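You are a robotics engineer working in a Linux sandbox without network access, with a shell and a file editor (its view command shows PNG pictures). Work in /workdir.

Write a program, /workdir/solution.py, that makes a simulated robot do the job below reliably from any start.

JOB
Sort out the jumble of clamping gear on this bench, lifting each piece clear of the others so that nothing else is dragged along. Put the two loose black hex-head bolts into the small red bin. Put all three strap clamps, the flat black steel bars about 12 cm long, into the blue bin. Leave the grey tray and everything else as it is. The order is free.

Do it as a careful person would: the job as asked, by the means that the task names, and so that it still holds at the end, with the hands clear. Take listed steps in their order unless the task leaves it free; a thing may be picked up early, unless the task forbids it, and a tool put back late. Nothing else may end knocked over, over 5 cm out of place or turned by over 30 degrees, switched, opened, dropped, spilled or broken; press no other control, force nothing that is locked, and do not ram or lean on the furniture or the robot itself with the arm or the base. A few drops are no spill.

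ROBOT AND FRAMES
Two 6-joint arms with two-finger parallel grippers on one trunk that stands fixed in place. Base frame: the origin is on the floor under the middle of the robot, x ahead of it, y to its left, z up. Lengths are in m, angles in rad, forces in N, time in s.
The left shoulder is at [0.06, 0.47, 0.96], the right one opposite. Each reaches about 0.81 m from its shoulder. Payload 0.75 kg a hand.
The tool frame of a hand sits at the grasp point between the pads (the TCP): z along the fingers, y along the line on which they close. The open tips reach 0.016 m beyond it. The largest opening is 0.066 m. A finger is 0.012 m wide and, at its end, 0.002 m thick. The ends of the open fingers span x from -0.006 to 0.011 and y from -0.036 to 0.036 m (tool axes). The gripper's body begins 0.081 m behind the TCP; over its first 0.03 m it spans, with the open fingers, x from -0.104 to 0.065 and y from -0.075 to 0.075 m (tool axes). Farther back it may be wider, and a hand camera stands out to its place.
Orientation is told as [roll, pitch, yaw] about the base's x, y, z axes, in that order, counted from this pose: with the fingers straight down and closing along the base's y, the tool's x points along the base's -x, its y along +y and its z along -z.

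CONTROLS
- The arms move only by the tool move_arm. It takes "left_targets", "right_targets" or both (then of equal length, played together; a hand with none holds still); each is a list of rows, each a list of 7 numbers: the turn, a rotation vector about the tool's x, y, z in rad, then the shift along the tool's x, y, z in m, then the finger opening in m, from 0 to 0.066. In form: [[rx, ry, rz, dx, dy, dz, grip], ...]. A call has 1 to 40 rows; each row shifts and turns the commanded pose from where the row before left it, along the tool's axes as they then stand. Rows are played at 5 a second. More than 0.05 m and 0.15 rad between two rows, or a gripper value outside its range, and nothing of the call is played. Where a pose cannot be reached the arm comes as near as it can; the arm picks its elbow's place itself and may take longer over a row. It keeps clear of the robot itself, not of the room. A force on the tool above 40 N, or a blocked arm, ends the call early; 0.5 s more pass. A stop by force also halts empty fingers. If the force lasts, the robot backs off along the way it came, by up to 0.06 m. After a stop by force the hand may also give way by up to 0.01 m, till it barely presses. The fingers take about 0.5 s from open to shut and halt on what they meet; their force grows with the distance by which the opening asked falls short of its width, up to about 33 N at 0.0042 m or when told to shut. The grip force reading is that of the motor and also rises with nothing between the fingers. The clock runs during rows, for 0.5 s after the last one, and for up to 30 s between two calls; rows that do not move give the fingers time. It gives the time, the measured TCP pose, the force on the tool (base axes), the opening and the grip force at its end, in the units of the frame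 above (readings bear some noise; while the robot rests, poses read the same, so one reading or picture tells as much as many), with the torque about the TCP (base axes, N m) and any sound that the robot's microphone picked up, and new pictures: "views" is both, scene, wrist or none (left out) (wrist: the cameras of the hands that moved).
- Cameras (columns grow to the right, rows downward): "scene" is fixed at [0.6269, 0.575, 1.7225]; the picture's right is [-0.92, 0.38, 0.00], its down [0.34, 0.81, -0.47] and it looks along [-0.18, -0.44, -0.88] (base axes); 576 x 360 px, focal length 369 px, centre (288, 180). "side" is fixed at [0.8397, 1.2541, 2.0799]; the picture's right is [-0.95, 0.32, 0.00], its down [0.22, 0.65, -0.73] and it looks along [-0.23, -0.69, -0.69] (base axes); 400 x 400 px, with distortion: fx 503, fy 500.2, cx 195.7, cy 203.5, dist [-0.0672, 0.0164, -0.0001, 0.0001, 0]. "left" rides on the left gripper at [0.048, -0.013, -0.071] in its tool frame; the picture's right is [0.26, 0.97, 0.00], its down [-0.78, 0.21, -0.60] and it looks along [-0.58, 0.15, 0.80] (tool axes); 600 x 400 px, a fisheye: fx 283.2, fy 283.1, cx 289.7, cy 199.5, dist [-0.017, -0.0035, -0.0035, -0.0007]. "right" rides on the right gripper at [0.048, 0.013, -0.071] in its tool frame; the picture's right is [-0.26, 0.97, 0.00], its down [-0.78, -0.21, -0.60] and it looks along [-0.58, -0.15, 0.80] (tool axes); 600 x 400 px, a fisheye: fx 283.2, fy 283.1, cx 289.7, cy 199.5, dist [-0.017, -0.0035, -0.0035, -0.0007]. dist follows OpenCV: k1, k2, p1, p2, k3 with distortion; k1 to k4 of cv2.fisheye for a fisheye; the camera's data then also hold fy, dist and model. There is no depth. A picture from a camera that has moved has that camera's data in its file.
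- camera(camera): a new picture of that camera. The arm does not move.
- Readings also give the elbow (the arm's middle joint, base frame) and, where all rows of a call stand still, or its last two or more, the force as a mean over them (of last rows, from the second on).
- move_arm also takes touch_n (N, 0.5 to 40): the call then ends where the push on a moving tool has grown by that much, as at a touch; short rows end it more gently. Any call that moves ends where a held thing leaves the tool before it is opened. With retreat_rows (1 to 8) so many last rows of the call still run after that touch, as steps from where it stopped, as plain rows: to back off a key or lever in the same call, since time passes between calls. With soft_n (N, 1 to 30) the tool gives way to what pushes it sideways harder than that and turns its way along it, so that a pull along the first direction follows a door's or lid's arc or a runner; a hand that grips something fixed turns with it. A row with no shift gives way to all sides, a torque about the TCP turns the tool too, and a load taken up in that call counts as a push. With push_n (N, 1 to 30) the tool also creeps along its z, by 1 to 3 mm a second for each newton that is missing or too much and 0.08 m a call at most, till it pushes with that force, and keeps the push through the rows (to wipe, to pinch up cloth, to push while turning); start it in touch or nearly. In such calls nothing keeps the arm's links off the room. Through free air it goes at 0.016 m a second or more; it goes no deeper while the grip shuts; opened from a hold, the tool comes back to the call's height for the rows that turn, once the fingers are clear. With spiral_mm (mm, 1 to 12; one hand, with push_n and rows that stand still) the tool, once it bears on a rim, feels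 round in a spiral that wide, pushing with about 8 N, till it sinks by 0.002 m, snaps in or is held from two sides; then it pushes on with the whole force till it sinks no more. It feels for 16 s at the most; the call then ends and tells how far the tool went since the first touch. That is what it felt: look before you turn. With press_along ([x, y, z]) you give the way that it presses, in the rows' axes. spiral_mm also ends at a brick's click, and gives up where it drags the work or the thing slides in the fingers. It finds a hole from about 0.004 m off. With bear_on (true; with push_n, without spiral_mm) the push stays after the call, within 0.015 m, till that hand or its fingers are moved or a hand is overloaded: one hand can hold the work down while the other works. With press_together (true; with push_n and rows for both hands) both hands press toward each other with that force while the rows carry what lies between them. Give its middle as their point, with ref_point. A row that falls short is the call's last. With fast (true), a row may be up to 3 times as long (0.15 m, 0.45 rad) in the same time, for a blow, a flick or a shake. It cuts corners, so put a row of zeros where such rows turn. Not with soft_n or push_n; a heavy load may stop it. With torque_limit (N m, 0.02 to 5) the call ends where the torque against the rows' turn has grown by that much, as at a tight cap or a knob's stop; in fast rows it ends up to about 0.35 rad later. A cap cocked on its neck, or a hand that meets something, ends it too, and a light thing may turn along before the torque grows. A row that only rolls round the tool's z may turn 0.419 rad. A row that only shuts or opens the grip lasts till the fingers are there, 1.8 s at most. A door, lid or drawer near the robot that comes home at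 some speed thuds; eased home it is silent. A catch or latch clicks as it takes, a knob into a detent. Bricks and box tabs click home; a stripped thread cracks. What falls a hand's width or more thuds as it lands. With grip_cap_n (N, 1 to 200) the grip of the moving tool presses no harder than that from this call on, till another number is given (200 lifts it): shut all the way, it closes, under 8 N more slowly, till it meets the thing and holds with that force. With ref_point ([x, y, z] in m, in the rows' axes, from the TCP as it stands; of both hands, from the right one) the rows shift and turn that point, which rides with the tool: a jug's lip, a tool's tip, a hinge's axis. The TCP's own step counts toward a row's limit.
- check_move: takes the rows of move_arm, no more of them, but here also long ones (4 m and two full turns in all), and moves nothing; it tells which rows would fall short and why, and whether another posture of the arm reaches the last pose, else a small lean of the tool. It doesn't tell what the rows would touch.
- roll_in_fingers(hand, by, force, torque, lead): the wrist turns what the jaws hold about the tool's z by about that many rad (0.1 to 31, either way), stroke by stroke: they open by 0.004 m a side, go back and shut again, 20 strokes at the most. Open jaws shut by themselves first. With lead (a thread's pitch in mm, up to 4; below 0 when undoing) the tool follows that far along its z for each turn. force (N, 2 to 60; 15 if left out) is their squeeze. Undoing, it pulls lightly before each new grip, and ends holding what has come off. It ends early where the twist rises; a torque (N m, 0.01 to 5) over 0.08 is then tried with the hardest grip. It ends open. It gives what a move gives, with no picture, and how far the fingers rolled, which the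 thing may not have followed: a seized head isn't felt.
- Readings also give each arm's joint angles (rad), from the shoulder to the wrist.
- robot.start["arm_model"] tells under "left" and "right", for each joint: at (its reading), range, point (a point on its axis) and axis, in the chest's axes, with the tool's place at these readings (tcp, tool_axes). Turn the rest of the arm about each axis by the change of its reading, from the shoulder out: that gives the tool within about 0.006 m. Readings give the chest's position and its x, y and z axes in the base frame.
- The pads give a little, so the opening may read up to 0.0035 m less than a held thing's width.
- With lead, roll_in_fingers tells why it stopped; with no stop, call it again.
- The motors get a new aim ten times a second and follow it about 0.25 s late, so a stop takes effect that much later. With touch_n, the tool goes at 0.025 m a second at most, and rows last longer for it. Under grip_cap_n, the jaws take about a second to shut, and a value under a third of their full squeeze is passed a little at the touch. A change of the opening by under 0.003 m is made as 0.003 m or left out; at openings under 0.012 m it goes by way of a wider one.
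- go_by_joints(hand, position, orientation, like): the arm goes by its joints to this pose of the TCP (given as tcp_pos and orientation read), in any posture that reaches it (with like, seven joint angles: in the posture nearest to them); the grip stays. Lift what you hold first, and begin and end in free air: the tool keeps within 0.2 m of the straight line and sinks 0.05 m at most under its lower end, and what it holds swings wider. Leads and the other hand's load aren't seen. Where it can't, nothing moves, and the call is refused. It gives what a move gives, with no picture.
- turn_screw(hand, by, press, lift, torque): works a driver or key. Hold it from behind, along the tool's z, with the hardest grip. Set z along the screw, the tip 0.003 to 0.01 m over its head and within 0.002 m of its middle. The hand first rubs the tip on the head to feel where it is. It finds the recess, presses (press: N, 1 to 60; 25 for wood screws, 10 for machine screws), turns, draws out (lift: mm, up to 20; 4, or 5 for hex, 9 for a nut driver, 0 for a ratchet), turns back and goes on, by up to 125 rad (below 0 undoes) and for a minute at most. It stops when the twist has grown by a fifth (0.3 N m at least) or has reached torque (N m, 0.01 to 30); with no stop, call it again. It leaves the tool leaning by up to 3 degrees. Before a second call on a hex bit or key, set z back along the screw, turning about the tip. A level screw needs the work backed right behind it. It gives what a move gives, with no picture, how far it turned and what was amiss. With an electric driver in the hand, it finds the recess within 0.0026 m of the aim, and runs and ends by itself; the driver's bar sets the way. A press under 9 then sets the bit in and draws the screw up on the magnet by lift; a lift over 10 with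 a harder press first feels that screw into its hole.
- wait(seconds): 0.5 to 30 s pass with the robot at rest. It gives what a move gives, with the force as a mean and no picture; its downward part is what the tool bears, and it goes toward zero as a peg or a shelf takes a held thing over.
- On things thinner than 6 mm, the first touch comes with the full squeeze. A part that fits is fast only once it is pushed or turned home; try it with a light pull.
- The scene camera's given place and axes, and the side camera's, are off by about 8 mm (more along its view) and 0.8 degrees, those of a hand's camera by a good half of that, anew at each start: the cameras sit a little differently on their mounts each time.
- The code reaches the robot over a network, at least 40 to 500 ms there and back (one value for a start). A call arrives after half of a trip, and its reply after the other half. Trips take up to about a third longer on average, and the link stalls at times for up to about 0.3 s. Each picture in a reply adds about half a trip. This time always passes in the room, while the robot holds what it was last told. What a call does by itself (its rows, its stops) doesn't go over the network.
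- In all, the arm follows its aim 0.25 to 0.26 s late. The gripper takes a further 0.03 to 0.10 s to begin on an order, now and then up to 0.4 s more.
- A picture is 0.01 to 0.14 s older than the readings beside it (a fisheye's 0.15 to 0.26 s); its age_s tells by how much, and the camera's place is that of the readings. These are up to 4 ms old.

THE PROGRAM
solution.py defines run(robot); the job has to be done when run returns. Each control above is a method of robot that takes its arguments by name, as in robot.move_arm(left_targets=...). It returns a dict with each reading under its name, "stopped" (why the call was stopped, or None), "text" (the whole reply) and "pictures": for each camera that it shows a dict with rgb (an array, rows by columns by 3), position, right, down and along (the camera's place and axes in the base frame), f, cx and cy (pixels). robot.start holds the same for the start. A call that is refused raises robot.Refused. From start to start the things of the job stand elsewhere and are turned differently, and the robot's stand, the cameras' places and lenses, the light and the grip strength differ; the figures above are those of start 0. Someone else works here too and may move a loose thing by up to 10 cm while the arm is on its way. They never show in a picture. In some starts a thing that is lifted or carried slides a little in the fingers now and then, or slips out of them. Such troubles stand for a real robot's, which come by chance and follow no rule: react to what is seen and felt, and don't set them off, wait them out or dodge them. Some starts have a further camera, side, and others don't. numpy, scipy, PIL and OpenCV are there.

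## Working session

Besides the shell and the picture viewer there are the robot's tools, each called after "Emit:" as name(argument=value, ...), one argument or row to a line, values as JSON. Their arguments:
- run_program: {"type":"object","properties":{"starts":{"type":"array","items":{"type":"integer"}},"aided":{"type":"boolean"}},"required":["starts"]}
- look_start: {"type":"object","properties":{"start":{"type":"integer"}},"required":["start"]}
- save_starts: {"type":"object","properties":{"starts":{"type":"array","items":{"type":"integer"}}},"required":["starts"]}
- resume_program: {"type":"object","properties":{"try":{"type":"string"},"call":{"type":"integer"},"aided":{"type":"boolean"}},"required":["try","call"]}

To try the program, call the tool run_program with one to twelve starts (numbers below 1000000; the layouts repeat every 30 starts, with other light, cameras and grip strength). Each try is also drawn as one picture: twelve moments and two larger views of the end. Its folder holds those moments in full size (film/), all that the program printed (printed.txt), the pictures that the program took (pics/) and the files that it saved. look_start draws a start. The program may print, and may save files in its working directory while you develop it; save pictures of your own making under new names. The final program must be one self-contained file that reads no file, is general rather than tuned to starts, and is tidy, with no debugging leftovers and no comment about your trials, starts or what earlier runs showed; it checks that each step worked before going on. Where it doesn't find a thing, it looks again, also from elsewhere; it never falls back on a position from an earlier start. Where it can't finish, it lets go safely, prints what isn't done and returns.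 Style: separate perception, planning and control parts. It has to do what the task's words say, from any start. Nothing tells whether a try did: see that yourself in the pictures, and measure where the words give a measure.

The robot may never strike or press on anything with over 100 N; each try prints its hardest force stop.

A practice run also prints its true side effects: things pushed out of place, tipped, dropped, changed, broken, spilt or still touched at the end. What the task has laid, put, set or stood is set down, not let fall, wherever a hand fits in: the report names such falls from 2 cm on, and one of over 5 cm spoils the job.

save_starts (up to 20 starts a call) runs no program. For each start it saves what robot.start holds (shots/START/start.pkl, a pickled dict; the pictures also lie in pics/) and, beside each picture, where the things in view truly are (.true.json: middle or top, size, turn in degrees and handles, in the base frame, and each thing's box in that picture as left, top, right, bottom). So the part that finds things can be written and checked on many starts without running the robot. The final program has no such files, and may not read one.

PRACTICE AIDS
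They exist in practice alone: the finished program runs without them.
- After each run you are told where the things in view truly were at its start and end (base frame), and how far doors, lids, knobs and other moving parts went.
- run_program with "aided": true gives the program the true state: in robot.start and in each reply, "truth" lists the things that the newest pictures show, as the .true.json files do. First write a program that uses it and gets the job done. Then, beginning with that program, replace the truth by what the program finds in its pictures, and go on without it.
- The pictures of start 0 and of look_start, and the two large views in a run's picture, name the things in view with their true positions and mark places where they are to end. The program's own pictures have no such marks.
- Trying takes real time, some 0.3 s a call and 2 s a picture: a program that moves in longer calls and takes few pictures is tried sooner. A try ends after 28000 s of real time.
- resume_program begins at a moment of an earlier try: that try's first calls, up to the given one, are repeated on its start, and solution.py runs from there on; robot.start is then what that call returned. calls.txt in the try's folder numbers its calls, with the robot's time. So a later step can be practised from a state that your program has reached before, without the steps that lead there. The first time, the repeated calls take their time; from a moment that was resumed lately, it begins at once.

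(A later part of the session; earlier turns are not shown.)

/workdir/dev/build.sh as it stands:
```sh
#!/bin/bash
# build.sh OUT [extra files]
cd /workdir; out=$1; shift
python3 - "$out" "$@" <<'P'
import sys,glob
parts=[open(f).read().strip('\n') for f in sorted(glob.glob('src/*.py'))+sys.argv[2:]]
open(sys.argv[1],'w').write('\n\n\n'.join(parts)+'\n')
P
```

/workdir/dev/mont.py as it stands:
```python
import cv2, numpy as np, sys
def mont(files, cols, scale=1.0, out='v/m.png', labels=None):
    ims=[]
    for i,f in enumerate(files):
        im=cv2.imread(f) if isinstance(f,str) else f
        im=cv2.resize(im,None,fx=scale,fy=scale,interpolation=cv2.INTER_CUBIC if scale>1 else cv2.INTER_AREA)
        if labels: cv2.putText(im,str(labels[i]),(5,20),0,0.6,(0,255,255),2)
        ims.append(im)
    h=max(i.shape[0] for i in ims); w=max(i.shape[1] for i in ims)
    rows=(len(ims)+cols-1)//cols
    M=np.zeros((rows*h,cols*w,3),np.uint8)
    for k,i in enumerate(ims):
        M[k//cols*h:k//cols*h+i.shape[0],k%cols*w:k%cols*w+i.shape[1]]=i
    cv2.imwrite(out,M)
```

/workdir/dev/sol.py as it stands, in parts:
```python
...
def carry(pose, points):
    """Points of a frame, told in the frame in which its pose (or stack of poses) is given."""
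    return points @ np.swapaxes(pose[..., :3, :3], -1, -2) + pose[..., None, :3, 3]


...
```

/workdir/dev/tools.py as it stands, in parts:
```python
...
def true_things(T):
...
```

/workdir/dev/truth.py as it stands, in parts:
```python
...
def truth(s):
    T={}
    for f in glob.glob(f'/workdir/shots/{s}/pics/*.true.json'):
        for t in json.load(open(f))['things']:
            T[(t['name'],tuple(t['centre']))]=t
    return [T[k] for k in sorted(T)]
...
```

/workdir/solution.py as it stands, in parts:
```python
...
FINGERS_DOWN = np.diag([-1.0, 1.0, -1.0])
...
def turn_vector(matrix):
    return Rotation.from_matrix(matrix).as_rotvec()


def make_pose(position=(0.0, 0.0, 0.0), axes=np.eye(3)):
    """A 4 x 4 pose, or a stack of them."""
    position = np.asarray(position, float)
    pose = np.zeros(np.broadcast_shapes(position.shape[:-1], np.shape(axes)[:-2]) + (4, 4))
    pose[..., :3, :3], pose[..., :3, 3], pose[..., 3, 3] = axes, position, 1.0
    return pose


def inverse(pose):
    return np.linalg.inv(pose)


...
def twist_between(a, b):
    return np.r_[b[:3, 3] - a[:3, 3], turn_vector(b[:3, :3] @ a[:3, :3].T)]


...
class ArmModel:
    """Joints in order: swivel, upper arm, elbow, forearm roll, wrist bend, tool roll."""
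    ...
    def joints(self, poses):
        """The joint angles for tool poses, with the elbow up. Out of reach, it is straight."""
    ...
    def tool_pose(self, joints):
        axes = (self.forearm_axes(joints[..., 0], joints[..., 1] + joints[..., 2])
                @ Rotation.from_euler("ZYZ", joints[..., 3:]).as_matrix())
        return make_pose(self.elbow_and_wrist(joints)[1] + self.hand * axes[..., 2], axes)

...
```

```bash
cd /workdir && cat dev/exp2.py && grep -v "^$" runs/004_start0/printed.txt | cut -c1-220 | head -70
```

```text
import pickle
LOG=[]
def read_pose(r,side): return make_pose(r[side+'_tcp_pos'],Rotation.from_euler('xyz',r[side+'_orientation']).as_matrix()@FINGERS_DOWN)
class H:
    def __init__(s,robot,side,E,things):
        s.robot,s.side,s.E,s.things=robot,side,E,things; s.last=d=robot.start; s.arm=ArmModel(d,side)
        s.read=s.cmd=read_pose(d,side); s.body=Thing(side); v=View(d['pictures'][side]); s.grip=.066
        s.mount,q=find_mount(v,inverse(s.read)@v.given_pose,.0659); E.place(s.body,s.read,spread_of(.006,.05)); s.see(v)
    def see(s,v):
        s.E.loosen(s.body,spread_of(.002,.01)); v.clear=v.lens_area&~v.cover(finger_shape(s.last[s.side+'_gripper_width']).solids,inverse(s.mount),4); v.pose=s.body.pose@s.mount
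        g=s.E.aim(v,s.body,s.mount,[outline_of(v,t,s.things) for t in s.things]); s.E.absorb(v,s.body,s.mount,g,s.things,s.things)
        tw=twist_between(s.read,s.body.pose); print('   look',s.body.pose[:3,3].round(4),(tw[:3]*1e3).round(1),np.degrees(tw[3:]).round(1))
    def look(s,name=None):
        r=s.robot.camera(camera=s.side); LOG.append(('look',r)); s.see(View(r['pictures'][s.side]))
        if name:
            t=min((t for t in r['truth'] if name in t['name']),key=lambda t:np.linalg.norm(t['centre']-s.body.pose[:3,3])); print('   truth',t['centre'],t['yaw'],t['tilt'],t['foot_top_z'])
    def play(s,target,step=.015,hold=1,grip=None,tag='',**kw):
        if grip is not None: s.grip=grip
        tw=twist_between(s.cmd,target); n=int(max(1,np.ceil(np.linalg.norm(tw[:3])/step),np.ceil(np.linalg.norm(tw[3:])/.1)))
        P=nudged(s.cmd,np.linspace(0,1,n+1)[:,None]*tw); D=inverse(P[:-1])@P[1:]
        rows=[[*map(float,turn_vector(d[:3,:3])),*map(float,d[:3,3]),s.grip] for d in D]+[[0]*6+[s.grip]]*hold
        q=s.arm.joints(P)
        s.last=r=s.robot.move_arm(**{s.side+'_targets':rows},**kw); LOG.append((tag,r)); s.cmd=target
        new=read_pose(r,s.side); s.body.pose=nudged(new,twist_between(s.read,s.body.pose)); s.read=new
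        I=lambda v:(v*1e3).round().astype(int)
        print(tag,'dq',I(q[-1]-q[0]),'e',I(s.arm.joints(new)-q[-1]),'mm',I(twist_between(target,new)[:3]),'F',np.round(r[s.side+'_contact_force']),'w',r[s.side+'_gripper_width'],r[s.side+'_grasp_force'],r['stopped'] or '',[l for l in r['text'].split('\n') if not l.startswith(('t:','left_','right_','chest','left joints','right joints'))] or '')
        if r['stopped']: s.cmd=new
    def go(s,true,**kw): s.play(nudged(true,-twist_between(s.read,s.body.pose)),**kw)
    def fix(s,true,**kw): s.play(nudged(s.cmd,twist_between(s.body.pose,true)),**kw)
    def by(s,d,**kw): s.play(shifted(s.cmd,d),**kw)
def tool(p,yaw,pitch=0,roll=0): return make_pose(p,turn([0,0,yaw])@FINGERS_DOWN@turn([0,pitch,0])@turn([roll,0,0]))
def run(robot):
    things=true_things(robot.start['truth']); E=Estimate()
    for t in things: E.place(t,t.pose,level_spread(.0003,.002))
    L=H(robot,'left',E,things); R=H(robot,'right',E,things)
    print(robot.check_move(left_targets=[[0,0,0,0,0,.01,.066]])['text'])
    R.go(tool([.33,-.3,.93],0))
    L.go(tool([.425,.04,.88],-np.pi/2,-.35),step=.02); L.look()
    for d in [(0,0,-.02),(0,0,.005),(0,0,.005),(0,0,.005),(0,0,.005),(.005,0,0),(.005,0,0),(.005,0,0),(-.02,0,0),(0,.02,0),(0,-.02,0),(.005,0,0)]: L.by(d)
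    L.look()
    G=tool([.425,.0215,.796],-np.pi/2,-.35)@make_pose([-.0035,0,-.012])
    L.go(G@make_pose([0,0,-.04]),grip=.045); L.look(); L.fix(G@make_pose([0,0,-.03])); L.look(); L.fix(G,step=.007); L.look('strap')
    A=min(things,key=lambda t:np.linalg.norm(t.pose[:3,3]-G[:3,3])); things.remove(A)
    L.by([0,0,0],grip=0,hold=3,tag='close'); L.look('strap')
    for i in range(3): L.by([0,0,.025],step=.007,tag='lift'); L.look('strap')
    print(robot.wait(seconds=3)['text'][:150]); L.look('strap')
    for d in [(0,0,.03),(0,0,-.02),(0,0,.02),(0,.03,0),(0,-.03,0)]: L.by(d,tag='load')
    L.look('strap')
    L.fix(shifted(G,[0,0,.02]),tag='lower'); L.look('strap')
    for i in range(7): L.by([0,0,-.006],tag='down')
    L.look('strap'); L.by([0,0,0],grip=.045,hold=3,tag='open'); L.look('strap'); L.by([0,0,.08]); L.look('strap')
    L.go(tool([.40,.28,.95],0),step=.02)
    yaw=np.radians(60); G=tool([.425+.0035,-.085+.006,.789],yaw,-.1)@make_pose([-.0035,0,-.012])
    R.go(G@make_pose([0,0,-.08]),step=.02,grip=.04); R.look(); R.fix(G@make_pose([0,0,-.03])); R.look(); R.fix(G,step=.007); R.look('bolt')
    A=min(things,key=lambda t:np.linalg.norm(t.pose[:3,3]-G[:3,3])); things.remove(A)
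    R.by([0,0,0],grip=0,hold=3,tag='close'); R.look('bolt')
    R.by([0,0,.06],step=.007,tag='lift'); R.look('bolt')
    R.by([0,0,-.08],step=.005,tag='touch',touch_n=5); R.look('bolt')
    R.by([0,0,0],grip=.04,hold=3,tag='open'); R.by([0,0,.08]); R.look('bolt')
    pickle.dump(LOG,open('log.pkl','wb'))
   look [0.32   0.155  1.0349] [ 2.1 -2.1  0.6] [ 0.8 -1.9  1.1]
   look [ 0.3327 -0.1402  1.0332] [ 7.1 -2.1 -0.7] [-4.4 -4.2  2.3]
every row is in reach
 dq [-381 -269  713  113 -430 -391] e [ 2 21 -9  6  2 -5] mm [ 1  2 -4] F [14.  8. -0.] w 0.0659 0.1  
 dq [ 116  491 -207 -335 -500 1841] e [ 0 -3 -5 -2  6  0] mm [ 0 -1  3] F [-11.   9.   1.] w 0.0659 0.1  
   look [0.4216 0.0386 0.8815] [-1.5 -2.7 -1. ] [ 0.8 -1.1  0.7]
 dq [  0  26  24 -10 -47  19] e [  0 -10  -5   0   3   1] mm [ 1 -1  7] F [ 2. -2.  5.] w 0.0659 0.1  
 dq [ 0 -7 -6  3 12 -5] e [ 0 -3  2 -4 -4  6] mm [ 0 -1  1] F [-4.  4.  1.] w 0.0659 0.1  
 dq [ 0 -7 -6  3 12 -5] e [ 0  5  5 -6 -7  7] mm [-1  0 -4] F [-4.  3. -2.] w 0.0659 0.1  
 dq [ 0 -6 -6  3 12 -5] e [ 0 10  9 -5 -6  3] mm [-2  1 -8] F [-7.  7. -4.] w 0.0659 0.1  
 dq [ 0 -6 -7  2 12 -5] e [ 0 16  9 -5 -4  4] mm [ -3   2 -11] F [-5.  6. -6.] w 0.0659 0.0  
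 dq [  7  13 -24   1  12   3] e [-2  3  9 -6 -5  2] mm [-3  0 -4] F [-12.  10.  -3.] w 0.0659 0.1  
 dq [  7  13 -24   1  12   3] e [ -1 -10  10  -7  -5   2] mm [-2 -1  3] F [-16.  15.  -0.] w 0.0659 0.1  
 dq [  7  14 -25   1  13   2] e [ -3 -13  13  -5  -7   0] mm [-2 -1  4] F [-16.  15.  -2.] w 0.0659 0.0  
 dq [-27 -53  96  -3 -49 -11] e [ 3 30 -3 -4  3  6] mm [ -1   2 -16] F [ 18. -16.  -3.] w 0.0659 0.1  
 dq [ 29 -47  84 -14 -26  45] e [-4 30 -4  1  4 -3] mm [ -3   0 -15] F [ 16. -15.  -3.] w 0.0659 0.1  
 dq [-29  47 -84  14  26 -45] e [  4 -11  11  -6  -6   7] mm [0 2 3] F [-14.  16.  -1.] w 0.0659 0.1  
 dq [  7  13 -23   1  12   3] e [ -3 -14  13  -5  -6   2] mm [-3 -1  4] F [-16.  14.  -1.] w 0.0659 0.0  
   look [0.4187 0.0384 0.8818] [-1.6 -3.  -1.4] [ 0.9 -1.1  0.6]
 dq [ -3  50  22  -6 -83  17] e [  0  -8 -13   1  12  -5] mm [ 2 -2  8] F [ 2. -0.  5.] w 0.0451 0.1  
   look [0.4261 0.0343 0.8545] [-2.1 -3.  -1.1] [ 0.9 -1.   0.6]
 dq [ -5  32   2  -2 -27   5] e [  3 -15   5  -3  -5   2] mm [2 0 7] F [0. 1. 5.] w 0.0451 0.0  
   look [0.4258 0.0343 0.8361] [-1.7 -3.1 -0.6] [ 0.8 -1.1  0.6]
 dq [-17  77 -48  -2 -24  -8] e [  2 -10   4   1   6  -3] mm [0 1 4] F [-13.  14.   3.] w 0.0451 0.1  
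   look [0.4229 0.0226 0.8049] [-2.1 -4.1 -1.2] [ 1.  -1.2  0.6]
   truth [0.425, 0.024, 0.799] -90.0 0 [0.779, 0.819]
close dq [0 0 0 0 0 0] e [ 3 -9  2 -1  6 -1] mm [1 1 4] F [-11.  12.   4.] w 0.0196 33.5  
   look [0.4233 0.0221 0.8048] [-2.2 -4.3 -1.4] [ 1.1 -1.   0.6]
   truth [0.423, 0.024, 0.799] -90.0 0 [0.779, 0.819]
lift dq [  0 -40 -13  13  51 -22] e [ 0 32  4  2  2 -3] mm [ -4   5 -20] F [ -6.   6. -10.] w 0.0196 32.9  
   look [0.4185 0.0264 0.8063] [-2.1 -3.6 -1. ] [ 1.1 -0.9  0.7]
   truth [0.418, 0.028, 0.8] -90.0 2 [0.779, 0.821]
lift dq [  0 -36 -22  12  55 -22] e [-4 64  5  2  1 -3] mm [ -8   6 -38] F [  4.  -5. -19.] w 0.0196 33.2  
   look [0.415  0.0275 0.8128] [-1.5 -3.8 -1.2] [ 1.1 -1.   0.5]
   truth [0.414, 0.03, 0.807] -90.0 4 [0.784, 0.829]
lift dq [  0 -31 -30  11  58 -22] e [-5 94 10 -5 -2  6] mm [-12   7 -56] F [ 16. -18. -27.] w 0.0196 32.8  
   look [0.4122 0.0282 0.8195] [-1.  -4.3 -1.2] [ 1.1 -1.   0.5]
   truth [0.411, 0.031, 0.813] -91.0 5 [0.79, 0.837]
t: 40.0
left_tcp_pos: [0.4138, 0.0324, 0.8232]
left_orientation: [-0.105, -0.281, -1.553]
left_contact_force: [17.6, -20.5, -23.7]
left_mean force: [1
   look [0.4121 0.0281 0.8209] [-1.1 -4.4  0.2] [ 1.1 -1.3  1. ]
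   truth [0.412, 0.031, 0.816] -90.0 5 [0.792, 0.84]
load dq [  0 -30 -49  12  75 -26] e [ -5 118  30  -9 -29  12] mm [-12   7 -76] F [ 4. -4. -1.] w 0.0196 32.7 stopped in row 4 (left hand): the force on the tool passed its limit at 40 N (the readings are from after the s
load dq [  0  30  14  -7 -42  15] e [ 0 -3  2  1 -2  1] mm [0 0 1] F [-1.  0. -0.] w 0.0196 33.2  ['stops so far: 1, the hardest at 40 N']
load dq [  0 -30 -14   7  42 -15] e [ -3  27  13  -7 -16  14] mm [ -5   2 -19] F [ -5.   2. -12.] w 0.0196 33.1  ['stops so far: 1, the hardest at 40 N']
load dq [ 41 -75 143 -14 -53  64] e [-12  39  -3  -5  -6   4] mm [ -8  -3 -20] F [ 18. -23. -12.] w 0.0196 32.8  ['stops so far: 1, the hardest at 40 N']
load dq [ -41   75 -143   14   53  -64] e [ 5 -4 14  0 -8  2] mm [ 1  3 -2] F [-18.  18.  -4.] w 0.0196 33.0  ['stops so far: 1, the hardest at 40 N']
   look [0.412  0.0305 0.8293] [-1.4 -5.3  0. ] [ 1.6 -1.4  0.7]
   truth [0.412, 0.035, 0.822] -90.0 6 [0.798, 0.846]
lower dq [  10  -32   84  -51 -177   91] e [-3 29  0  4  2  0] mm [ -4   3 -17] F [ 12. -11.  -8.] w 0.0196 33.3  ['stops so far: 1, the hardest at 40 N']
   look [0.4196 0.0213 0.8138] [-2.1 -5.8  0.3] [ 1.5 -1.3  0.5]
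   truth [0.42, 0.025, 0.806] -91.0 2 [0.784, 0.829]
down dq [  0   9   4  -3 -13   6] e [-2 20 -5  9 10 -8] mm [ -3   2 -11] F [ 7. -7. -5.] w 0.0196 32.5  ['stops so far: 1, the hardest at 40 N']
down dq [  0  10   4  -4 -12   6] e [-2 11 -8 12 11 -9] mm [-1  1 -4] F [ 3. -6. -2.] w 0.0196 32.7  ['stops so far: 1, the hardest at 40 N']
down dq [  0  10   3  -4 -12   6] e [ -2   2 -10  11  12 -10] mm [0 0 1] F [0. 1. 0.] w 0.0196 32.8  ['stops so far: 1, the hardest at 40 N']
down dq [  0  10   3  -4 -12   6] e [ -2  -3  -7  11  11 -10] mm [0 0 3] F [ 2. -2.  2.] w 0.0196 32.8  ['stops so far: 1, the hardest at 40 N']
down dq [  0  10   2  -4 -12   6] e [-1 -9 -4  5  5 -6] mm [ 1 -1  6] F [ 4. -3.  5.] w 0.02 33.2  ['stops so far: 1, the hardest at 40 N']
down dq [  0  11   2  -4 -11   6] e [ -1 -18  -6   6  10 -12] mm [ 2 -2 12] F [-1.  2.  9.] w 0.0196 33.0  ['stops so far: 1, the hardest at 40 N']
down dq [  0  11   1  -4 -11   6] e [ -1 -29  -5   4  12 -13] mm [ 2 -3 18] F [-6.  8. 13.] w 0.0196 33.2  ['stops so far: 1, the hardest at 40 N']
   look [0.4259 0.0159 0.8053] [-2.3 -5.5 -0.9] [ 1.2 -1.2  0.6]
   truth [0.426, 0.019, 0.799] -91.0 0 [0.779, 0.819]
open dq [0 0 0 0 0 0] e [ -1 -29  -6   7  14 -13] mm [ 2 -3 18] F [-1. -0. -0.] w 0.0448 0.0  ['stops so far: 1, the hardest at 40 N']
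   look [0.4256 0.0151 0.8056] [-2.7 -6.5 -0.6] [ 1.1 -1.3  0.4]
   truth [0.426, 0.018, 0.799] -91.0 0 [0.779, 0.819]
 dq [   0 -123  -56   46  167  -77] e [ -2  24  18  -4 -12   2] mm [ -5   3 -19] F [-0.  0. -9.] w 0.0448 0.1  ['stops so far: 1, the hardest at 40 N']
   look [0.4205 0.0218 0.8492] [-0.8 -5.4 -0.7] [ 1.  -1.4  0.4]
   truth [0.426, 0.018, 0.799] -91.0 0 [0.779, 0.819]
```

```bash
cd /workdir && cat > dev/exp3.py <<'EOF'
def read_pose(r,side): return make_pose(r[side+'_tcp_pos'],Rotation.from_euler('xyz',r[side+'_orientation']).as_matrix()@FINGERS_DOWN)
class J:
    def __init__(s,robot,e0,grip):
        s.robot=robot; s.arm=a=ArmModel.__new__(ArmModel); a.shoulder=np.array([.06,.47,.96]); a.upper,a.fore,a.hand=.3059,.3,.1997
        s.q=a.joints(read_pose(robot.start,'left')); s.c=s.q-np.array(e0)*1e-3; s.grip=grip; s.q0=s.q.copy()
    def tau(s,r,q):
        P=s.arm.tool_pose(q); Jm=np.array([twist_between(P,s.arm.tool_pose(q+1e-5*np.eye(6)[i]))/1e-5 for i in range(6)])
        return Jm@np.r_[r['left_contact_force'],r['left_moment']]
    def path(s,segs,tag='',quiet=False):
        Q=[s.c]
        for d2,d3,n in segs:
            d5=(s.q0[[1,2,4]].sum()-Q[-1][[1,2,4]].sum())*1e3-d2-d3
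            Q+=[Q[-1]+np.array([0,d2,d3,0,d5,0])*1e-3*k/n for k in range(1,n+1)]
        P=s.arm.tool_pose(np.array(Q)); D=inverse(P[:-1])@P[1:]
        r=s.robot.move_arm(left_targets=[[*map(float,turn_vector(d[:3,:3])),*map(float,d[:3,3]),s.grip] for d in D],fast=bool(np.linalg.norm(D[:,:3,3],axis=1).max()>.05))
        q=s.arm.joints(read_pose(r,'left')); I=lambda v:(v*1e3).round().astype(int)[[1,2,4]]
        if not quiet or r['stopped']: print('@',tag,[tuple(map(int,x)) for x in segs],'moved',I(q-s.q),'e',I(q-Q[-1]),'q',I(q),'F',np.round(r['left_contact_force']),'tau',s.tau(r,q)[[1,2,4]].round(1),(r['stopped'] or '')[:18])
        s.q=q; s.c=q if r['stopped'] else Q[-1]
    def to(s,a,b,n=6):
        s.path([((s.q0[1]-s.c[1])*1e3+a,(s.q0[2]-s.c[2])*1e3+b,n)],'   home',True)
def run(robot):
    j=J(robot,[3,-15,-3,-1,12,-1],0.0)
    j.path([(-300,300,10)]); j.to(-200,300)
    for i in range(15): j.path([(-12,0,1)])
    j.to(-200,300)
    for a in (-70,-90,-120):
      for n in (1,2,4,10):
        j.path([(a,0,n)]); j.to(-200,300)
    j.to(0,0,8)
    for i in range(40): print('.'*60)
EOF
dev/build.sh solution.py dev/exp3.py
```

```text
(no output)
```

Emit:
resume_program(
  try="005_start0",
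  call=32,
)

```text
start 0: the program ran to its end; ended at 94 s after 43 calls; force stops 15, the hardest at 40 N; side effects: strap is still touched; picture: runs/006_start0/film.png
truly, at the start (base frame, m): long hex bolt middle [0.425, -0.085, 0.791], turned -120.0 degrees; reject bin middle [0.435, -0.23, 0.806], turned -171.0 degrees; long hex bolt middle [0.488, -0.08, 0.791], turned -70.0 degrees; strap clamp middle [0.474, 0.097, 0.799], turned 180.0 degrees; parts bin middle [0.64, 0.284, 0.812], turned -160.0 degrees; strap clamp middle [0.425, 0.024, 0.799], turned -90.0 degrees; strap clamp middle [0.488, 0.024, 0.799], turned -90.0 degrees; report tray middle [0.455, -0.01, 0.793], turned -90.0 degrees; first bench front tapping arm elbow middle [0.559, -0.105, 1.24], turned to -0.0 degrees (shut -64.0, open 236.0); first bench front tapping arm gas spring rod middle [0.504, -0.016, 1.283], turned to -0.0 degrees (shut -80.0, open 80.0); first bench front tapping arm lower bar middle [0.343, 0.0, 1.335], turned to -0.0 degrees (shut 9.0, open -56.0); empty tap holder middle [0.445, 0.39, 0.813], turned 180.0 degrees; empty tap holder middle [0.04, 0.149, 1.273], turned -180.0 degrees; first bench front tapping arm gas spring middle [0.413, 0.029, 1.385], slid to -0.0 (shut -0.12, open 0.12); first bench front tapping arm housing middle [0.707, 0.145, 1.095], turned to 0.0 degrees (shut -110.0, open 110.0); first bench front tapping arm chuck middle [0.04, 0.149, 1.31], turned to -0.0 degrees (shut 0.0, open 360.0)
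truly, at the end (base frame, m): long hex bolt middle [0.425, -0.085, 0.791], turned -120.0 degrees; reject bin middle [0.435, -0.23, 0.806], turned -171.0 degrees; long hex bolt middle [0.488, -0.08, 0.791], turned -70.0 degrees; strap clamp middle [0.48, 0.098, 0.799], turned 180.0 degrees; parts bin middle [0.64, 0.284, 0.812], turned -160.0 degrees; strap clamp middle [0.432, 0.019, 0.89], turned -95.0 degrees; strap clamp middle [0.488, 0.024, 0.799], turned -90.0 degrees; report tray middle [0.455, -0.01, 0.793], turned -90.0 degrees; shop rag middle [0.667, -0.001, 0.787], its own corners [[0.715, 0.032, 0.777], [0.635, -0.011, 0.777], [0.57, -0.04, 0.777], [0.742, -0.05, 0.777]], 49% lying open; shop rag middle [0.667, -0.209, 0.789], its own corners [[0.706, -0.14, 0.787], [0.62, -0.192, 0.777], [0.695, -0.28, 0.777], [0.611, -0.197, 0.777]], 40% lying open; first bench left drawer middle [0.5, 0.216, 0.602], slid to 0.0 (shut 0.0, open 0.38); first bench front tapping arm housing middle [0.707, 0.145, 1.095], turned to 0.0 degrees (shut -110.0, open 110.0); setting block middle [0.675, -0.34, 0.802], turned -132.0 degrees; first bench right drawer middle [0.5, -0.216, 0.602], slid to 0.0 (shut 0.0, open 0.38); empty tap holder middle [0.445, 0.39, 0.813], turned 180.0 degrees; first bench front tapping arm elbow middle [0.559, -0.105, 1.24], turned to -0.0 degrees (shut -64.0, open 236.0)
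truly, parts that move: first bench front tapping arm elbow turns from -64 (shut) to 236 (open) degrees: -0 at the start, -0 to -0 on the way, -0 at the end; first bench front tapping arm gas spring rod turns from -80 (shut) to 80 (open) degrees: -0 at the start, -0 to -0 on the way, -0 at the end; first bench front tapping arm lower bar turns from 9 (shut) to -56 (open) degrees: -0 at the start, -0 to -0 on the way, -0 at the end; first bench front tapping arm gas spring slides from -120 (shut) to 120 (open) mm: -0 at the start, -0 to -0 on the way, -0 at the end; first bench front tapping arm housing turns from -110 (shut) to 110 (open) degrees: 0 at the start, 0 to 0 on the way, 0 at the end; first bench front tapping arm chuck turns from 0 (shut) to 360 (open) degrees: -0 at the start, -0 to -0 on the way, -0 at the end; first bench left drawer slides from 0 (shut) to 380 (open) mm: 0 at the start, 0 to 0 on the way, 0 at the end; first bench right drawer slides from 0 (shut) to 380 (open) mm: 0 at the start, 0 to 0 on the way, 0 at the end
q [ 722 1001 1326] F [  5.  -7. -13.] tau [ 6.4  1.8 -1.8] 
............................................................
............................................................
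............................................................
............................................................
............................................................
............................................................
............................................................
............................................................
............................................................
............................................................
............................................................
............................................................
............................................................
............................................................
............................................................
............................................................
............................................................
............................................................
............................................................
............................................................
............................................................
............................................................
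............................................................
............................................................
............................................................
............................................................
............................................................
............................................................
............................................................
............................................................
............................................................
............................................................
............................................................
............................................................
............................................................
............................................................
............................................................
............................................................
............................................................
............................................................
```

```bash
cd /workdir && grep @ runs/006_start0/printed.txt
```

```text
@  [(-300, 300, 10)] moved [ 0 27  4] e [ 285 -276   22] q [ 991  724 1310] F [-16.  16.  -8.] tau [6.4 8.2 5. ] stopped in row 3 (
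@    home [(-199, 273, 6)] moved [  0  86 -29] e [ 200 -187   75] q [ 991  810 1281] F [-17.  17.  -7.] tau [5.7 8.  4.5] stopped in row 4 (
@  [(-12, 0, 1)] moved [  0  -4 -67] e [12 -4  9] q [ 991  806 1214] F [ 1.  1. -5.] tau [3.5 2.2 0.6] 
@  [(-12, 0, 1)] moved [-1  2 -4] e [23 -2 -7] q [ 990  808 1210] F [ 1. -0. -8.] tau [ 4.4  2.1 -0.4] 
@  [(-12, 0, 1)] moved [ 2 -4 15] e [36 -7 -4] q [ 992  804 1225] F [  5.  -6. -11.] tau [ 5.1  1.  -1.8] 
@  [(-12, 0, 1)] moved [-1  2 12] e [47 -5 -3] q [ 990  805 1237] F [  0.  -0. -15.] tau [ 8.   4.2 -0.1] 
@  [(-12, 0, 1)] moved [ 0 -2 10] e [59 -7 -5] q [ 991  803 1248] F [ 16. -17. -15.] tau [ 6.  -1.7 -4.7] 
@  [(-12, 0, 1)] moved [-2  3 12] e [69 -4 -5] q [ 989  806 1260] F [ 1.  1. -2.] tau [1.2 0.9 0.4] stopped in row 1 (
@  [(-12, 0, 1)] moved [  2  -4 -37] e [14 -4 11] q [ 991  803 1223] F [-8.  8. -4.] tau [3.8 4.6 2.7] 
@  [(-12, 0, 1)] moved [0 0 1] e [26 -4  1] q [ 991  803 1225] F [-2.  2. -9.] tau [4.9 3.1 0.3] 
@  [(-12, 0, 1)] moved [-2  3  5] e [36 -1 -6] q [ 989  806 1229] F [ 12. -14.  -7.] tau [ 2.4 -2.4 -3.5] 
@  [(-12, 0, 1)] moved [0 2 9] e [49  1 -9] q [ 989  807 1238] F [ 21. -22. -10.] tau [ 2.6 -5.1 -6.2] 
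@  [(-12, 0, 1)] moved [-2  2 12] e [ 59   3 -10] q [ 988  810 1250] F [ 19. -19. -13.] tau [ 4.7 -3.2 -5.5] 
@  [(-12, 0, 1)] moved [0 2 7] e [ 71   5 -15] q [ 988  811 1257] F [-0.  2. -2.] tau [1.2 0.9 0.2] stopped in row 1 (
@  [(-12, 0, 1)] moved [  1  -1 -38] e [13 -1 11] q [ 989  810 1219] F [ 1. -1. -3.] tau [2.1 1.  0.2] 
@  [(-12, 0, 1)] moved [-1  2 -1] e [24  1 -2] q [ 988  812 1217] F [ 2. -4. -7.] tau [ 3.3  0.8 -1.1] 
@  [(-12, 0, 1)] moved [-1  2 10] e [35  3 -5] q [ 987  814 1227] F [ 6. -7. -9.] tau [ 4.1  0.2 -2. ] 
@    home [(-160, 186, 6)] moved [ 0 45  4] e [ 196 -139   25] q [ 987  859 1231] F [-19.  17.  -6.] tau [5.4 8.3 4.8] stopped in row 4 (
@  [(-70, 0, 1)] moved [-1  0 -9] e [69  0  3] q [ 986  859 1222] F [ 12. -11. -16.] tau [ 7.9  1.  -2.7] 
@    home [(-125, 138, 6)] moved [-1 16 -5] e [ 194 -123   12] q [ 985  875 1218] F [-18.  18.  -6.] tau [5.9 8.6 4.8] stopped in row 3 (
@  [(-70, 0, 2)] moved [ 1 -7 -4] e [71 -7  9] q [ 986  868 1214] F [ 14. -14. -17.] tau [ 7.5 -0.  -3.4] 
@    home [(-123, 122, 6)] moved [-1 10 -2] e [ 194 -120    6] q [ 986  878 1212] F [-16.  16.  -5.] tau [5.2 7.6 4.3] stopped in row 2 (
@  [(-70, 0, 4)] moved [-1 -1 -9] e [69 -1  2] q [ 985  877 1203] F [ 18. -20. -16.] tau [ 6.3 -2.3 -4.8] 
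@    home [(-124, 119, 6)] moved [-1 12  0] e [ 193 -108   -3] q [ 984  890 1203] F [-7.  7. -4.] tau [3.4 4.2 2.3] stopped in row 2 (
@  [(-70, 0, 10)] moved [ -2  -2 -13] e [68 -2 -1] q [ 982  887 1190] F [-5.  6. -3.] tau [2.2 2.7 1.2] stopped in row 10 
@    home [(-191, 110, 6)] moved [-2 53  9] e [189 -57  -6] q [ 981  940 1200] F [-15.  16.  -5.] tau [5.6 8.  4.4] stopped in row 5 (
@  [(-90, 0, 1)] moved [ -2   2 -35] e [88  2  1] q [ 979  943 1165] F [ 1. -0.  0.] tau [-0.  -0.2 -0.1] stopped in row 1 (
@    home [(-187, 54, 6)] moved [-11  31  22] e [177 -23 -19] q [ 968  974 1187] F [-15.  14.  -4.] tau [4.8 7.3 4. ] stopped in row 5 (
@  [(-90, 0, 2)] moved [ -1   0 -47] e [89  0 -3] q [ 967  974 1140] F [-5.  6. -2.] tau [1.8 2.5 1.1] stopped in row 2 (
@    home [(-175, 23, 6)] moved [-6 14 29] e [169  -9 -38] q [ 961  988 1168] F [ 4. -2. -2.] tau [ 0.7 -0.4 -0.4] stopped in row 5 (
@  [(-90, 0, 4)] moved [ -3   3 -27] e [87  3  6] q [ 957  991 1142] F [ 24. -24. -22.] tau [ 7.7 -3.7 -6.2] 
@  [(-90, 0, 10)] moved [-95   6  90] e [133   8   0] q [ 834 1005 1296] F [ 14. -15. -11.] tau [ 4.  -2.6 -4.3] 
@  [(-120, 0, 1)] moved [-3  2 99] e [198  11 -12] q [ 869 1008 1314] F [ 2. -2. -2.] tau [ 1.   0.1 -0.1] stopped in row 1 (
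@  [(-120, 0, 2)] moved [-123    1  109] e [48  5 -3] q [ 719 1002 1323] F [  5.  -4. -13.] tau [ 6.2  2.1 -1.5] 
@  [(-120, 0, 4)] moved [-74  -2 101] e [ 47   3 -10] q [ 718 1001 1316] F [ 15. -15.  -8.] tau [ 3.8 -2.8 -4.5] 
@  [(-120, 0, 10)] moved [-67  -2 116] e [51  3  0] q [ 722 1001 1326] F [  5.  -7. -13.] tau [ 6.4  1.8 -1.8] 
```

```bash
cd /workdir
cat dev/truth.py dev/tools.py dev/truthmodels.py | head -80; cd dev; python3 -c "
from truth import *
import numpy as np
for s in range(30):
    T=truth(s)
    if s==0: print(type(T), (list(T)[:3] if isinstance(T,dict) else T[0]))
    break
"
```

```text
import json,glob,pickle
def truth(s):
    T={}
    for f in glob.glob(f'/workdir/shots/{s}/pics/*.true.json'):
        for t in json.load(open(f))['things']:
            T[(t['name'],tuple(t['centre']))]=t
    return [T[k] for k in sorted(T)]
def start(s): return pickle.load(open(f'/workdir/shots/{s}/start.pkl','rb'))
import sys; sys.path.insert(0,'/workdir/dev')
from mont import *; from truth import *; from sol import *
def true_pose(t):
    n=t['name']; c=np.array(t['centre']); R=turn([0,0,np.radians(t.get('yaw',0))])
    if 'tray' in n: return TRAY,make_pose([*c[:2],BENCH_TOP],R)
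    if n=='reject bin': return RED_BIN,make_pose([*c[:2],BENCH_TOP],R@turn([0,0,np.pi/2]))
    if n=='parts bin': return BLUE_BIN,make_pose([*c[:2],BENCH_TOP],R@turn([0,0,np.pi/2]))
    if 'strap' in n: return CLAMP,make_pose(c+R@[.0025,0,-.0025],R@turn([0,0,np.pi]))
    if 'bolt' in n: return BOLT,make_pose(c+R@[-.007,0,-.0003],R@turn([0,.08,0]))
    return None,None
def true_things(T):
    out=[]
    for t in T:
        sh,p=true_pose(t)
        if sh is not None: out.append(Thing(t['name'],sh,p))
        if sh is TRAY:
            c=p[:3,3]; out.append(Thing('bench',BENCH,make_pose(c+[.175,0,0])))
            out.append(Thing('beam',BEAM,make_pose(c+[.385,.39,0],turn([0,0,np.arctan2(-.487,-.276)]))))
    return out
def draw(view,things,k=1.5,blockers=None):
    im=cv2.resize(view.rgb[...,::-1],None,fx=k,fy=k,interpolation=cv2.INTER_CUBIC)
    cs,_=cv2.findContours(view.clear.astype(np.uint8),cv2.RETR_LIST,cv2.CHAIN_APPROX_SIMPLE)
    cv2.polylines(im,[((c+.5)*k).astype(np.int32) for c in cs],True,(255,255,0),1)
    for t in things:
        o=outline_of(view,t,blockers or things).match(1.5)
        for p,h in zip(o.pixels,o.hits()): cv2.circle(im,tuple(((p+.5)*k-.5).round().astype(int)),1,(0,255,0) if h>.5 else (255,0,255),-1)
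    return im
def read_pose(r,side): return make_pose(r[side+'_tcp_pos'],Rotation.from_euler('xyz',r[side+'_orientation']).as_matrix()@FINGERS_DOWN)
def true_pose(t):
    n=t['name']; c=np.array(t['centre']); R=turn([0,0,np.radians(t.get('yaw',0))])
    if 'tray' in n: return TRAY,make_pose([*c[:2],BENCH_TOP],R)
    if n=='reject bin': return RED_BIN,make_pose([*c[:2],BENCH_TOP],R@turn([0,0,np.pi/2]))
    if n=='parts bin': return BLUE_BIN,make_pose([*c[:2],BENCH_TOP],R@turn([0,0,np.pi/2]))
    if 'strap' in n: return CLAMP,make_pose(c+R@[.0025,0,-.0025],R@turn([0,0,np.pi]))
    if 'bolt' in n: return BOLT,make_pose(c+R@[-.007,0,-.0003],R@turn([0,.08,0]))
    return None,None
def true_things(T):
    out=[]
    for t in T:
        sh,p=true_pose(t)
        if sh is not None: out.append(Thing(t['name'],sh,p))
        if sh is TRAY:
            c=p[:3,3]; out.append(Thing('bench',BENCH,make_pose(c+[.175,0,0])))
            out.append(Thing('beam',BEAM,make_pose(c+[.385,.39,0],turn([0,0,np.arctan2(-.487,-.276)]))))
    return out
<class 'list'> {'name': 'empty tap holder', 'centre': [0.04, 0.149, 1.273], 'size': [0.049, 0.049, 0.075], 'yaw': -180.0, 'tilt': 180, 'foot_top_z': [1.235, 1.31]}
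```

```bash
cd /workdir && dev/build.sh dev/sol.py && cd dev && python3 -c "
from tools import *
print('s  tray        rA  rB  rC | blue xy  r  yaw(long vs radial) beamdist | red xy r | bolts r')
for s in range(30):
    T={}
    for t in true_things(truth(s)): T.setdefault(t.name,[]).append(t.pose)
    L=np.array([.06,.47]);Rr=np.array([.06,-.47])
    tr=T['report tray'][0][:2,3]; b=T['parts bin'][0]; beam=T['beam'][0]
    rad=b[:2,3]-L; y=np.degrees(np.arctan2(b[1,0],b[0,0])-np.arctan2(rad[1],rad[0])); y=(y+90)%180-90
    loc=carry(inverse(beam),b[None,:3,3])[0]
    red=T.get('reject bin',[np.eye(4)])[0][:2,3]
    print(s,tr.round(3),sorted(round(float(np.linalg.norm(p[:2,3]-L)),2) for p in T['strap clamp']),'|',b[:2,3].round(2),round(np.linalg.norm(rad),2),round(y),loc[:2].round(2),'|',red.round(2),round(np.linalg.norm(red-Rr),2),[round(float(np.linalg.norm(p[:2,3]-Rr)),2) for p in T['long hex bolt']])
"
```

```text
s  tray        rA  rB  rC | blue xy  r  yaw(long vs radial) beamdist | red xy r | bolts r
0 [ 0.455 -0.01 ] [0.56, 0.58, 0.62] | [0.64 0.28] 0.61 -52 [ 0.18 -0.13] | [ 0.44 -0.23] 0.45 [0.54, 0.58]
1 [0.405 0.04 ] [0.48, 0.51, 0.55] | [0.62 0.36] 0.57 -50 [ 0.15 -0.11] | [ 0.35 -0.19] 0.4 [0.54, 0.58]
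2 [ 0.405 -0.01 ] [0.52, 0.55, 0.59] | [0.67 0.21] 0.66 0 [ 0.21 -0.02] | [ 0.41 -0.34] 0.37 [0.5, 0.55]
3 [ 0.405 -0.01 ] [0.52, 0.55, 0.59] | [0.61 0.26] 0.59 77 [ 0.19 -0.1 ] | [ 0.38 -0.4 ] 0.33 [0.5, 0.55]
4 [ 0.455 -0.01 ] [0.56, 0.58, 0.62] | [0.65 0.29] 0.62 11 [ 0.17 -0.12] | [ 0.53 -0.29] 0.5 [0.54, 0.58]
5 [0.305 0.04 ] [0.42, 0.45, 0.49] | [0.6  0.28] 0.57 24 [ 0.18 -0.  ] | [ 0.35 -0.2 ] 0.4 [0.49, 0.52]
6 [ 0.455 -0.01 ] [0.56, 0.58, 0.62] | [0.64 0.3 ] 0.61 87 [ 0.17 -0.13] | [ 0.39 -0.26] 0.39 [0.54, 0.58]
7 [ 0.405 -0.01 ] [0.52, 0.55, 0.59] | [0.6  0.28] 0.57 47 [ 0.18 -0.11] | [ 0.49 -0.26] 0.48 [0.5, 0.55]
8 [ 0.505 -0.06 ] [0.63, 0.65, 0.69] | [0.71 0.22] 0.69 11 [ 0.18 -0.11] | [ 0.46 -0.42] 0.4 [0.54, 0.59]
9 [0.455 0.04 ] [0.52, 0.54, 0.58] | [0.62 0.34] 0.57 -25 [ 0.19 -0.15] | [ 0.41 -0.2 ] 0.44 [0.57, 0.62]
10 [ 0.405 -0.01 ] [0.52, 0.55, 0.59] | [0.57 0.29] 0.54 -22 [ 0.18 -0.15] | [ 0.46 -0.32] 0.43 [0.5, 0.55]
11 [ 0.405 -0.01 ] [0.52, 0.55, 0.59] | [0.55 0.36] 0.5 88 [ 0.13 -0.2 ] | [ 0.39 -0.31] 0.37 [0.5, 0.55]
12 [ 0.405 -0.01 ] [0.52, 0.55, 0.59] | [0.57 0.3 ] 0.53 -49 [ 0.18 -0.16] | [ 0.37 -0.28] 0.36 [0.5, 0.55]
13 [ 0.405 -0.01 ] [0.52, 0.55, 0.59] | [0.6  0.28] 0.58 57 [ 0.18 -0.11] | [ 0.44 -0.37] 0.39 [0.5, 0.55]
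14 [0.405 0.04 ] [0.48, 0.51, 0.55] | [0.57 0.3 ] 0.53 26 [ 0.22 -0.13] | [ 0.36 -0.28] 0.35 [0.54, 0.58]
15 [0.405 0.04 ] [0.48, 0.51, 0.55] | [0.63 0.24] 0.62 49 [ 0.24 -0.05] | [ 0.35 -0.31] 0.33 [0.54, 0.58]
16 [ 0.455 -0.01 ] [0.56, 0.58, 0.62] | [0.65 0.32] 0.61 4 [ 0.14 -0.14] | [ 0.43 -0.38] 0.38 [0.54, 0.58]
17 [ 0.405 -0.01 ] [0.52, 0.55, 0.59] | [0.69 0.2 ] 0.69 -20 [0.21 0.  ] | [ 0.42 -0.39] 0.37 [0.5, 0.55]
18 [ 0.505 -0.06 ] [0.63, 0.65, 0.69] | [0.7  0.23] 0.69 69 [ 0.18 -0.11] | [ 0.51 -0.37] 0.46 [0.54, 0.59]
19 [ 0.455 -0.01 ] [0.56, 0.58, 0.62] | [0.68 0.21] 0.67 -81 [ 0.23 -0.05] | [ 0.39 -0.24] 0.4 [0.54, 0.58]
20 [ 0.455 -0.01 ] [0.56, 0.58, 0.62] | [0.59 0.29] 0.56 -74 [ 0.2  -0.18] | [ 0.42 -0.26] 0.42 [0.54, 0.58]
21 [ 0.455 -0.01 ] [0.56, 0.58, 0.62] | [0.6  0.34] 0.55 11 [ 0.16 -0.19] | [ 0.4 -0.3] 0.38 [0.54, 0.58]
22 [0.405 0.04 ] [0.48, 0.51, 0.55] | [0.6  0.32] 0.56 73 [ 0.18 -0.11] | [ 0.37 -0.27] 0.37 [0.54, 0.58]
23 [ 0.455 -0.06 ] [0.59, 0.62, 0.66] | [0.66 0.26] 0.63 -68 [ 0.15 -0.13] | [ 0.42 -0.42] 0.36 [0.5, 0.55]
24 [ 0.405 -0.01 ] [0.52, 0.55, 0.59] | [0.6  0.32] 0.56 -30 [ 0.15 -0.13] | [ 0.42 -0.23] 0.43 [0.5, 0.55]
25 [ 0.455 -0.06 ] [0.59, 0.62, 0.66] | [0.62 0.26] 0.6 -64 [ 0.16 -0.16] | [ 0.43 -0.4 ] 0.37 [0.5, 0.55]
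26 [ 0.405 -0.01 ] [0.52, 0.55, 0.59] | [0.57 0.33] 0.53 73 [ 0.16 -0.16] | [ 0.45 -0.29] 0.43 [0.5, 0.55]
27 [ 0.405 -0.01 ] [0.52, 0.55, 0.59] | [0.45 0.23] 0.46 22 [ 0.3  -0.22] | [ 0.44 -0.39] 0.39 [0.5, 0.55]
28 [ 0.405 -0.01 ] [0.52, 0.55, 0.59] | [0.63 0.18] 0.64 60 [ 0.25 -0.04] | [ 0.39 -0.27] 0.38 [0.5, 0.55]
29 [ 0.455 -0.06 ] [0.59, 0.62, 0.66] | [0.66 0.14] 0.68 -50 [ 0.25 -0.07] | [ 0.46 -0.43] 0.4 [0.5, 0.55]
```

```bash
cd /workdir && cat dev/mont.py; ls runs/004_start0/pics | head -60 | tr '\n' ' '; cd dev; python3 -c "
from mont import *
import glob
f=sorted(glob.glob('../runs/004_start0/pics/*.png'))
mont([glob.glob('../shots/17/pics/*scene.png')[0],glob.glob('../shots/17/pics/*left.png')[0],f[4],f[-5]],2,1,'../v/a.png')"
```

```text
import cv2, numpy as np, sys
def mont(files, cols, scale=1.0, out='v/m.png', labels=None):
    ims=[]
    for i,f in enumerate(files):
        im=cv2.imread(f) if isinstance(f,str) else f
        im=cv2.resize(im,None,fx=scale,fy=scale,interpolation=cv2.INTER_CUBIC if scale>1 else cv2.INTER_AREA)
        if labels: cv2.putText(im,str(labels[i]),(5,20),0,0.6,(0,255,255),2)
        ims.append(im)
    h=max(i.shape[0] for i in ims); w=max(i.shape[1] for i in ims)
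    rows=(len(ims)+cols-1)//cols
    M=np.zeros((rows*h,cols*w,3),np.uint8)
    for k,i in enumerate(ims):
        M[k//cols*h:k//cols*h+i.shape[0],k%cols*w:k%cols*w+i.shape[1]]=i
    cv2.imwrite(out,M)
000_left.json 000_left.png 000_right.json 000_right.png 000_scene.json 000_scene.png 000_side.json 000_side.png 005_left.json 005_left.png 020_left.json 020_left.png 022_left.json 022_left.png 025_left.json 025_left.png 027_left.json 027_left.png 029_left.json 029_left.png 032_left.json 032_left.png 034_left.json 034_left.png 036_left.json 036_left.png 039_left.json 039_left.png 046_left.json 046_left.png 048_left.json 048_left.png 057_left.json 057_left.png 060_left.json 060_left.png 062_left.json 062_left.png 066_right.json 066_right.png 069_right.json 069_right.png 071_right.json 071_right.png 073_right.json 073_right.png 076_right.json 076_right.png 078_right.json 078_right.png 082_right.json 082_right.png 
```

View /workdir/v/a.png

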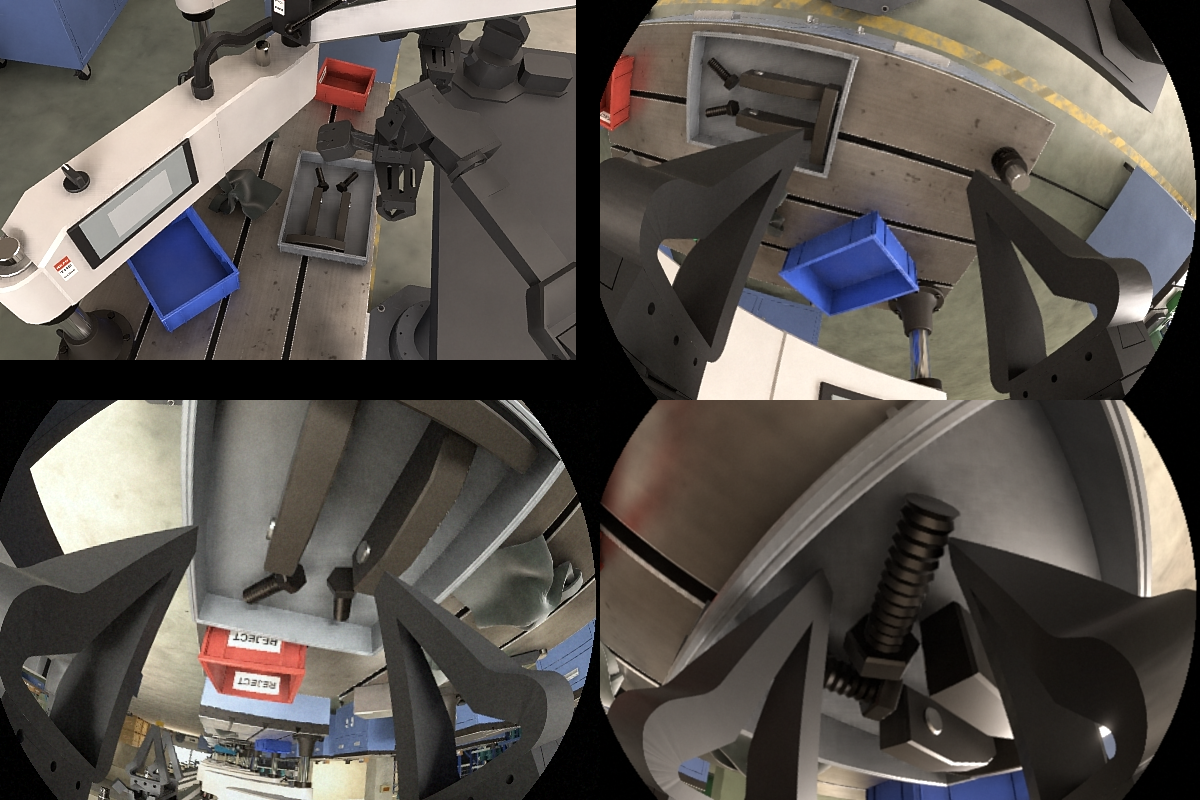

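```bash
cd /workdir && grep -v "^$" runs/004_start0/printed.txt | cut -c1-150 | sed -n 71,100p | grep dq
cat > dev/exp3.py <<'EOF'
def read_pose(r,side): return make_pose(r[side+'_tcp_pos'],Rotation.from_euler('xyz',r[side+'_orientation']).as_matrix()@FINGERS_DOWN)
class J:
    def __init__(s,robot,side):
        s.robot=robot; s.side=side; s.arm=a=ArmModel(robot.start,side)
        s.q=a.joints(read_pose(robot.start,side)); s.c=s.q.copy(); s.q0=s.q.copy()
    def to(s,q,n):
        Q=np.linspace(s.c,q,n+1)
        P=s.arm.tool_pose(Q); D=inverse(P[:-1])@P[1:]
        r=s.robot.move_arm(**{s.side+'_targets':[[*map(float,turn_vector(d[:3,:3])),*map(float,d[:3,3]),.066] for d in D]})
        m=s.arm.joints(read_pose(r,s.side)); I=lambda v:(v*1e3).round().astype(int)
        print('@',s.side[0],I(q-s.c)[[1,2]],n,'moved',I(m-s.q)[[1,2]],'e',I(m-q),'q',I(m)[[1,2]],'F',np.round(r[s.side+'_contact_force']),(r['stopped'] or '')[:18],'OOR' if 'out of reach' in r['text'] else '',file=s.f)
        s.q=m; s.c=m if r['stopped'] else q
def run(robot):
    J.f=open('out.txt','w')
    for side,sg in (('left',1),('right',-1)):
        j=J(robot,side)
        def q(q2,q3,sw=-.45,lean=.6): return np.array([sg*sw,q2,q3,0,np.pi-lean-q2-q3,0])
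        j.to(q(.3,1.8,lean=0),12); j.to(q(.4,1.9,-.4,0),4); j.to(q(.3,1.8,lean=0),4)
        for a,n in [((.9,1.1,-.7),14),((.8,1.0,-.75),10),((1.0,.9,-.7),8),((1.1,.6,-.75),8),((1.,.5,-.7),10),((1.2,.3,-.75),8),((1.25,.4,-.7),4),((1.15,.3,-.75),10),((1.15,.15,-.75),4),((1.,.6,-.75),8),((.3,1.8,0,0),15)]: j.to(q(*a),n)
    J.f.close()
EOF
dev/build.sh solution.py dev/exp3.py
```

```text
 dq [  303  -552   560   307   233 -1412] e [  2  12   5 -14 -12  11] mm [ 0 -2 -6] F [14. -8. -2.] w 0.0448 0.1  ['stops so far: 1, the hardest at 40
 dq [ 263  651 -797   26   21 -779] e [-2  0 10  3 -7 -1] mm [-1 -1 -3] F [-15. -16.  -1.] w 0.04 0.0  ['stops so far: 1, the hardest at 40 N']
 dq [   7   66   43   -6 -131   23] e [ -3   5 -20   1  13  -1] mm [3 1 3] F [3. 3. 6.] w 0.04 0.0  ['stops so far: 1, the hardest at 40 N']
 dq [  5  53  24   5 -70   5] e [  0   5 -11  -3   4   1] mm [2 1 0] F [-10.  -9.   4.] w 0.04 0.2  ['stops so far: 1, the hardest at 40 N']
close dq [0 0 0 0 0 0] e [ -3   6 -11   0   9   2] mm [2 0 0] F [-9. -9.  3.] w 0.0148 32.5  ['stops so far: 1, the hardest at 40 N']
lift dq [  0 -90 -51 -11 140  22] e [ 3 55 -7  4  9 -4] mm [ -6  -2 -27] F [ -2.  -1. -11.] w 0.0148 33.5  ['stops so far: 1, the hardest at 40 N']
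touch dq [   0  126   58   16 -182  -29] e [  3 -72 -64 -12 188  26] mm [-5 -2 53] F [2. 2. 0.] w 0.0148 33.6 stopped in row 2 (right hand): the force
open dq [0 0 0 0 0 0] e [ 0 -1  2  0 -1  0] mm [0 0 0] F [6. 5. 0.] w 0.04 0.1  ['stops so far: 1, the hardest at 40 N']
 dq [   0  -90 -117  -10  205   28] e [ 0 26 13  3 -7 -4] mm [ -3  -2 -17] F [-1. -0. -8.] w 0.04 0.0  ['stops so far: 1, the hardest at 40 N']
```

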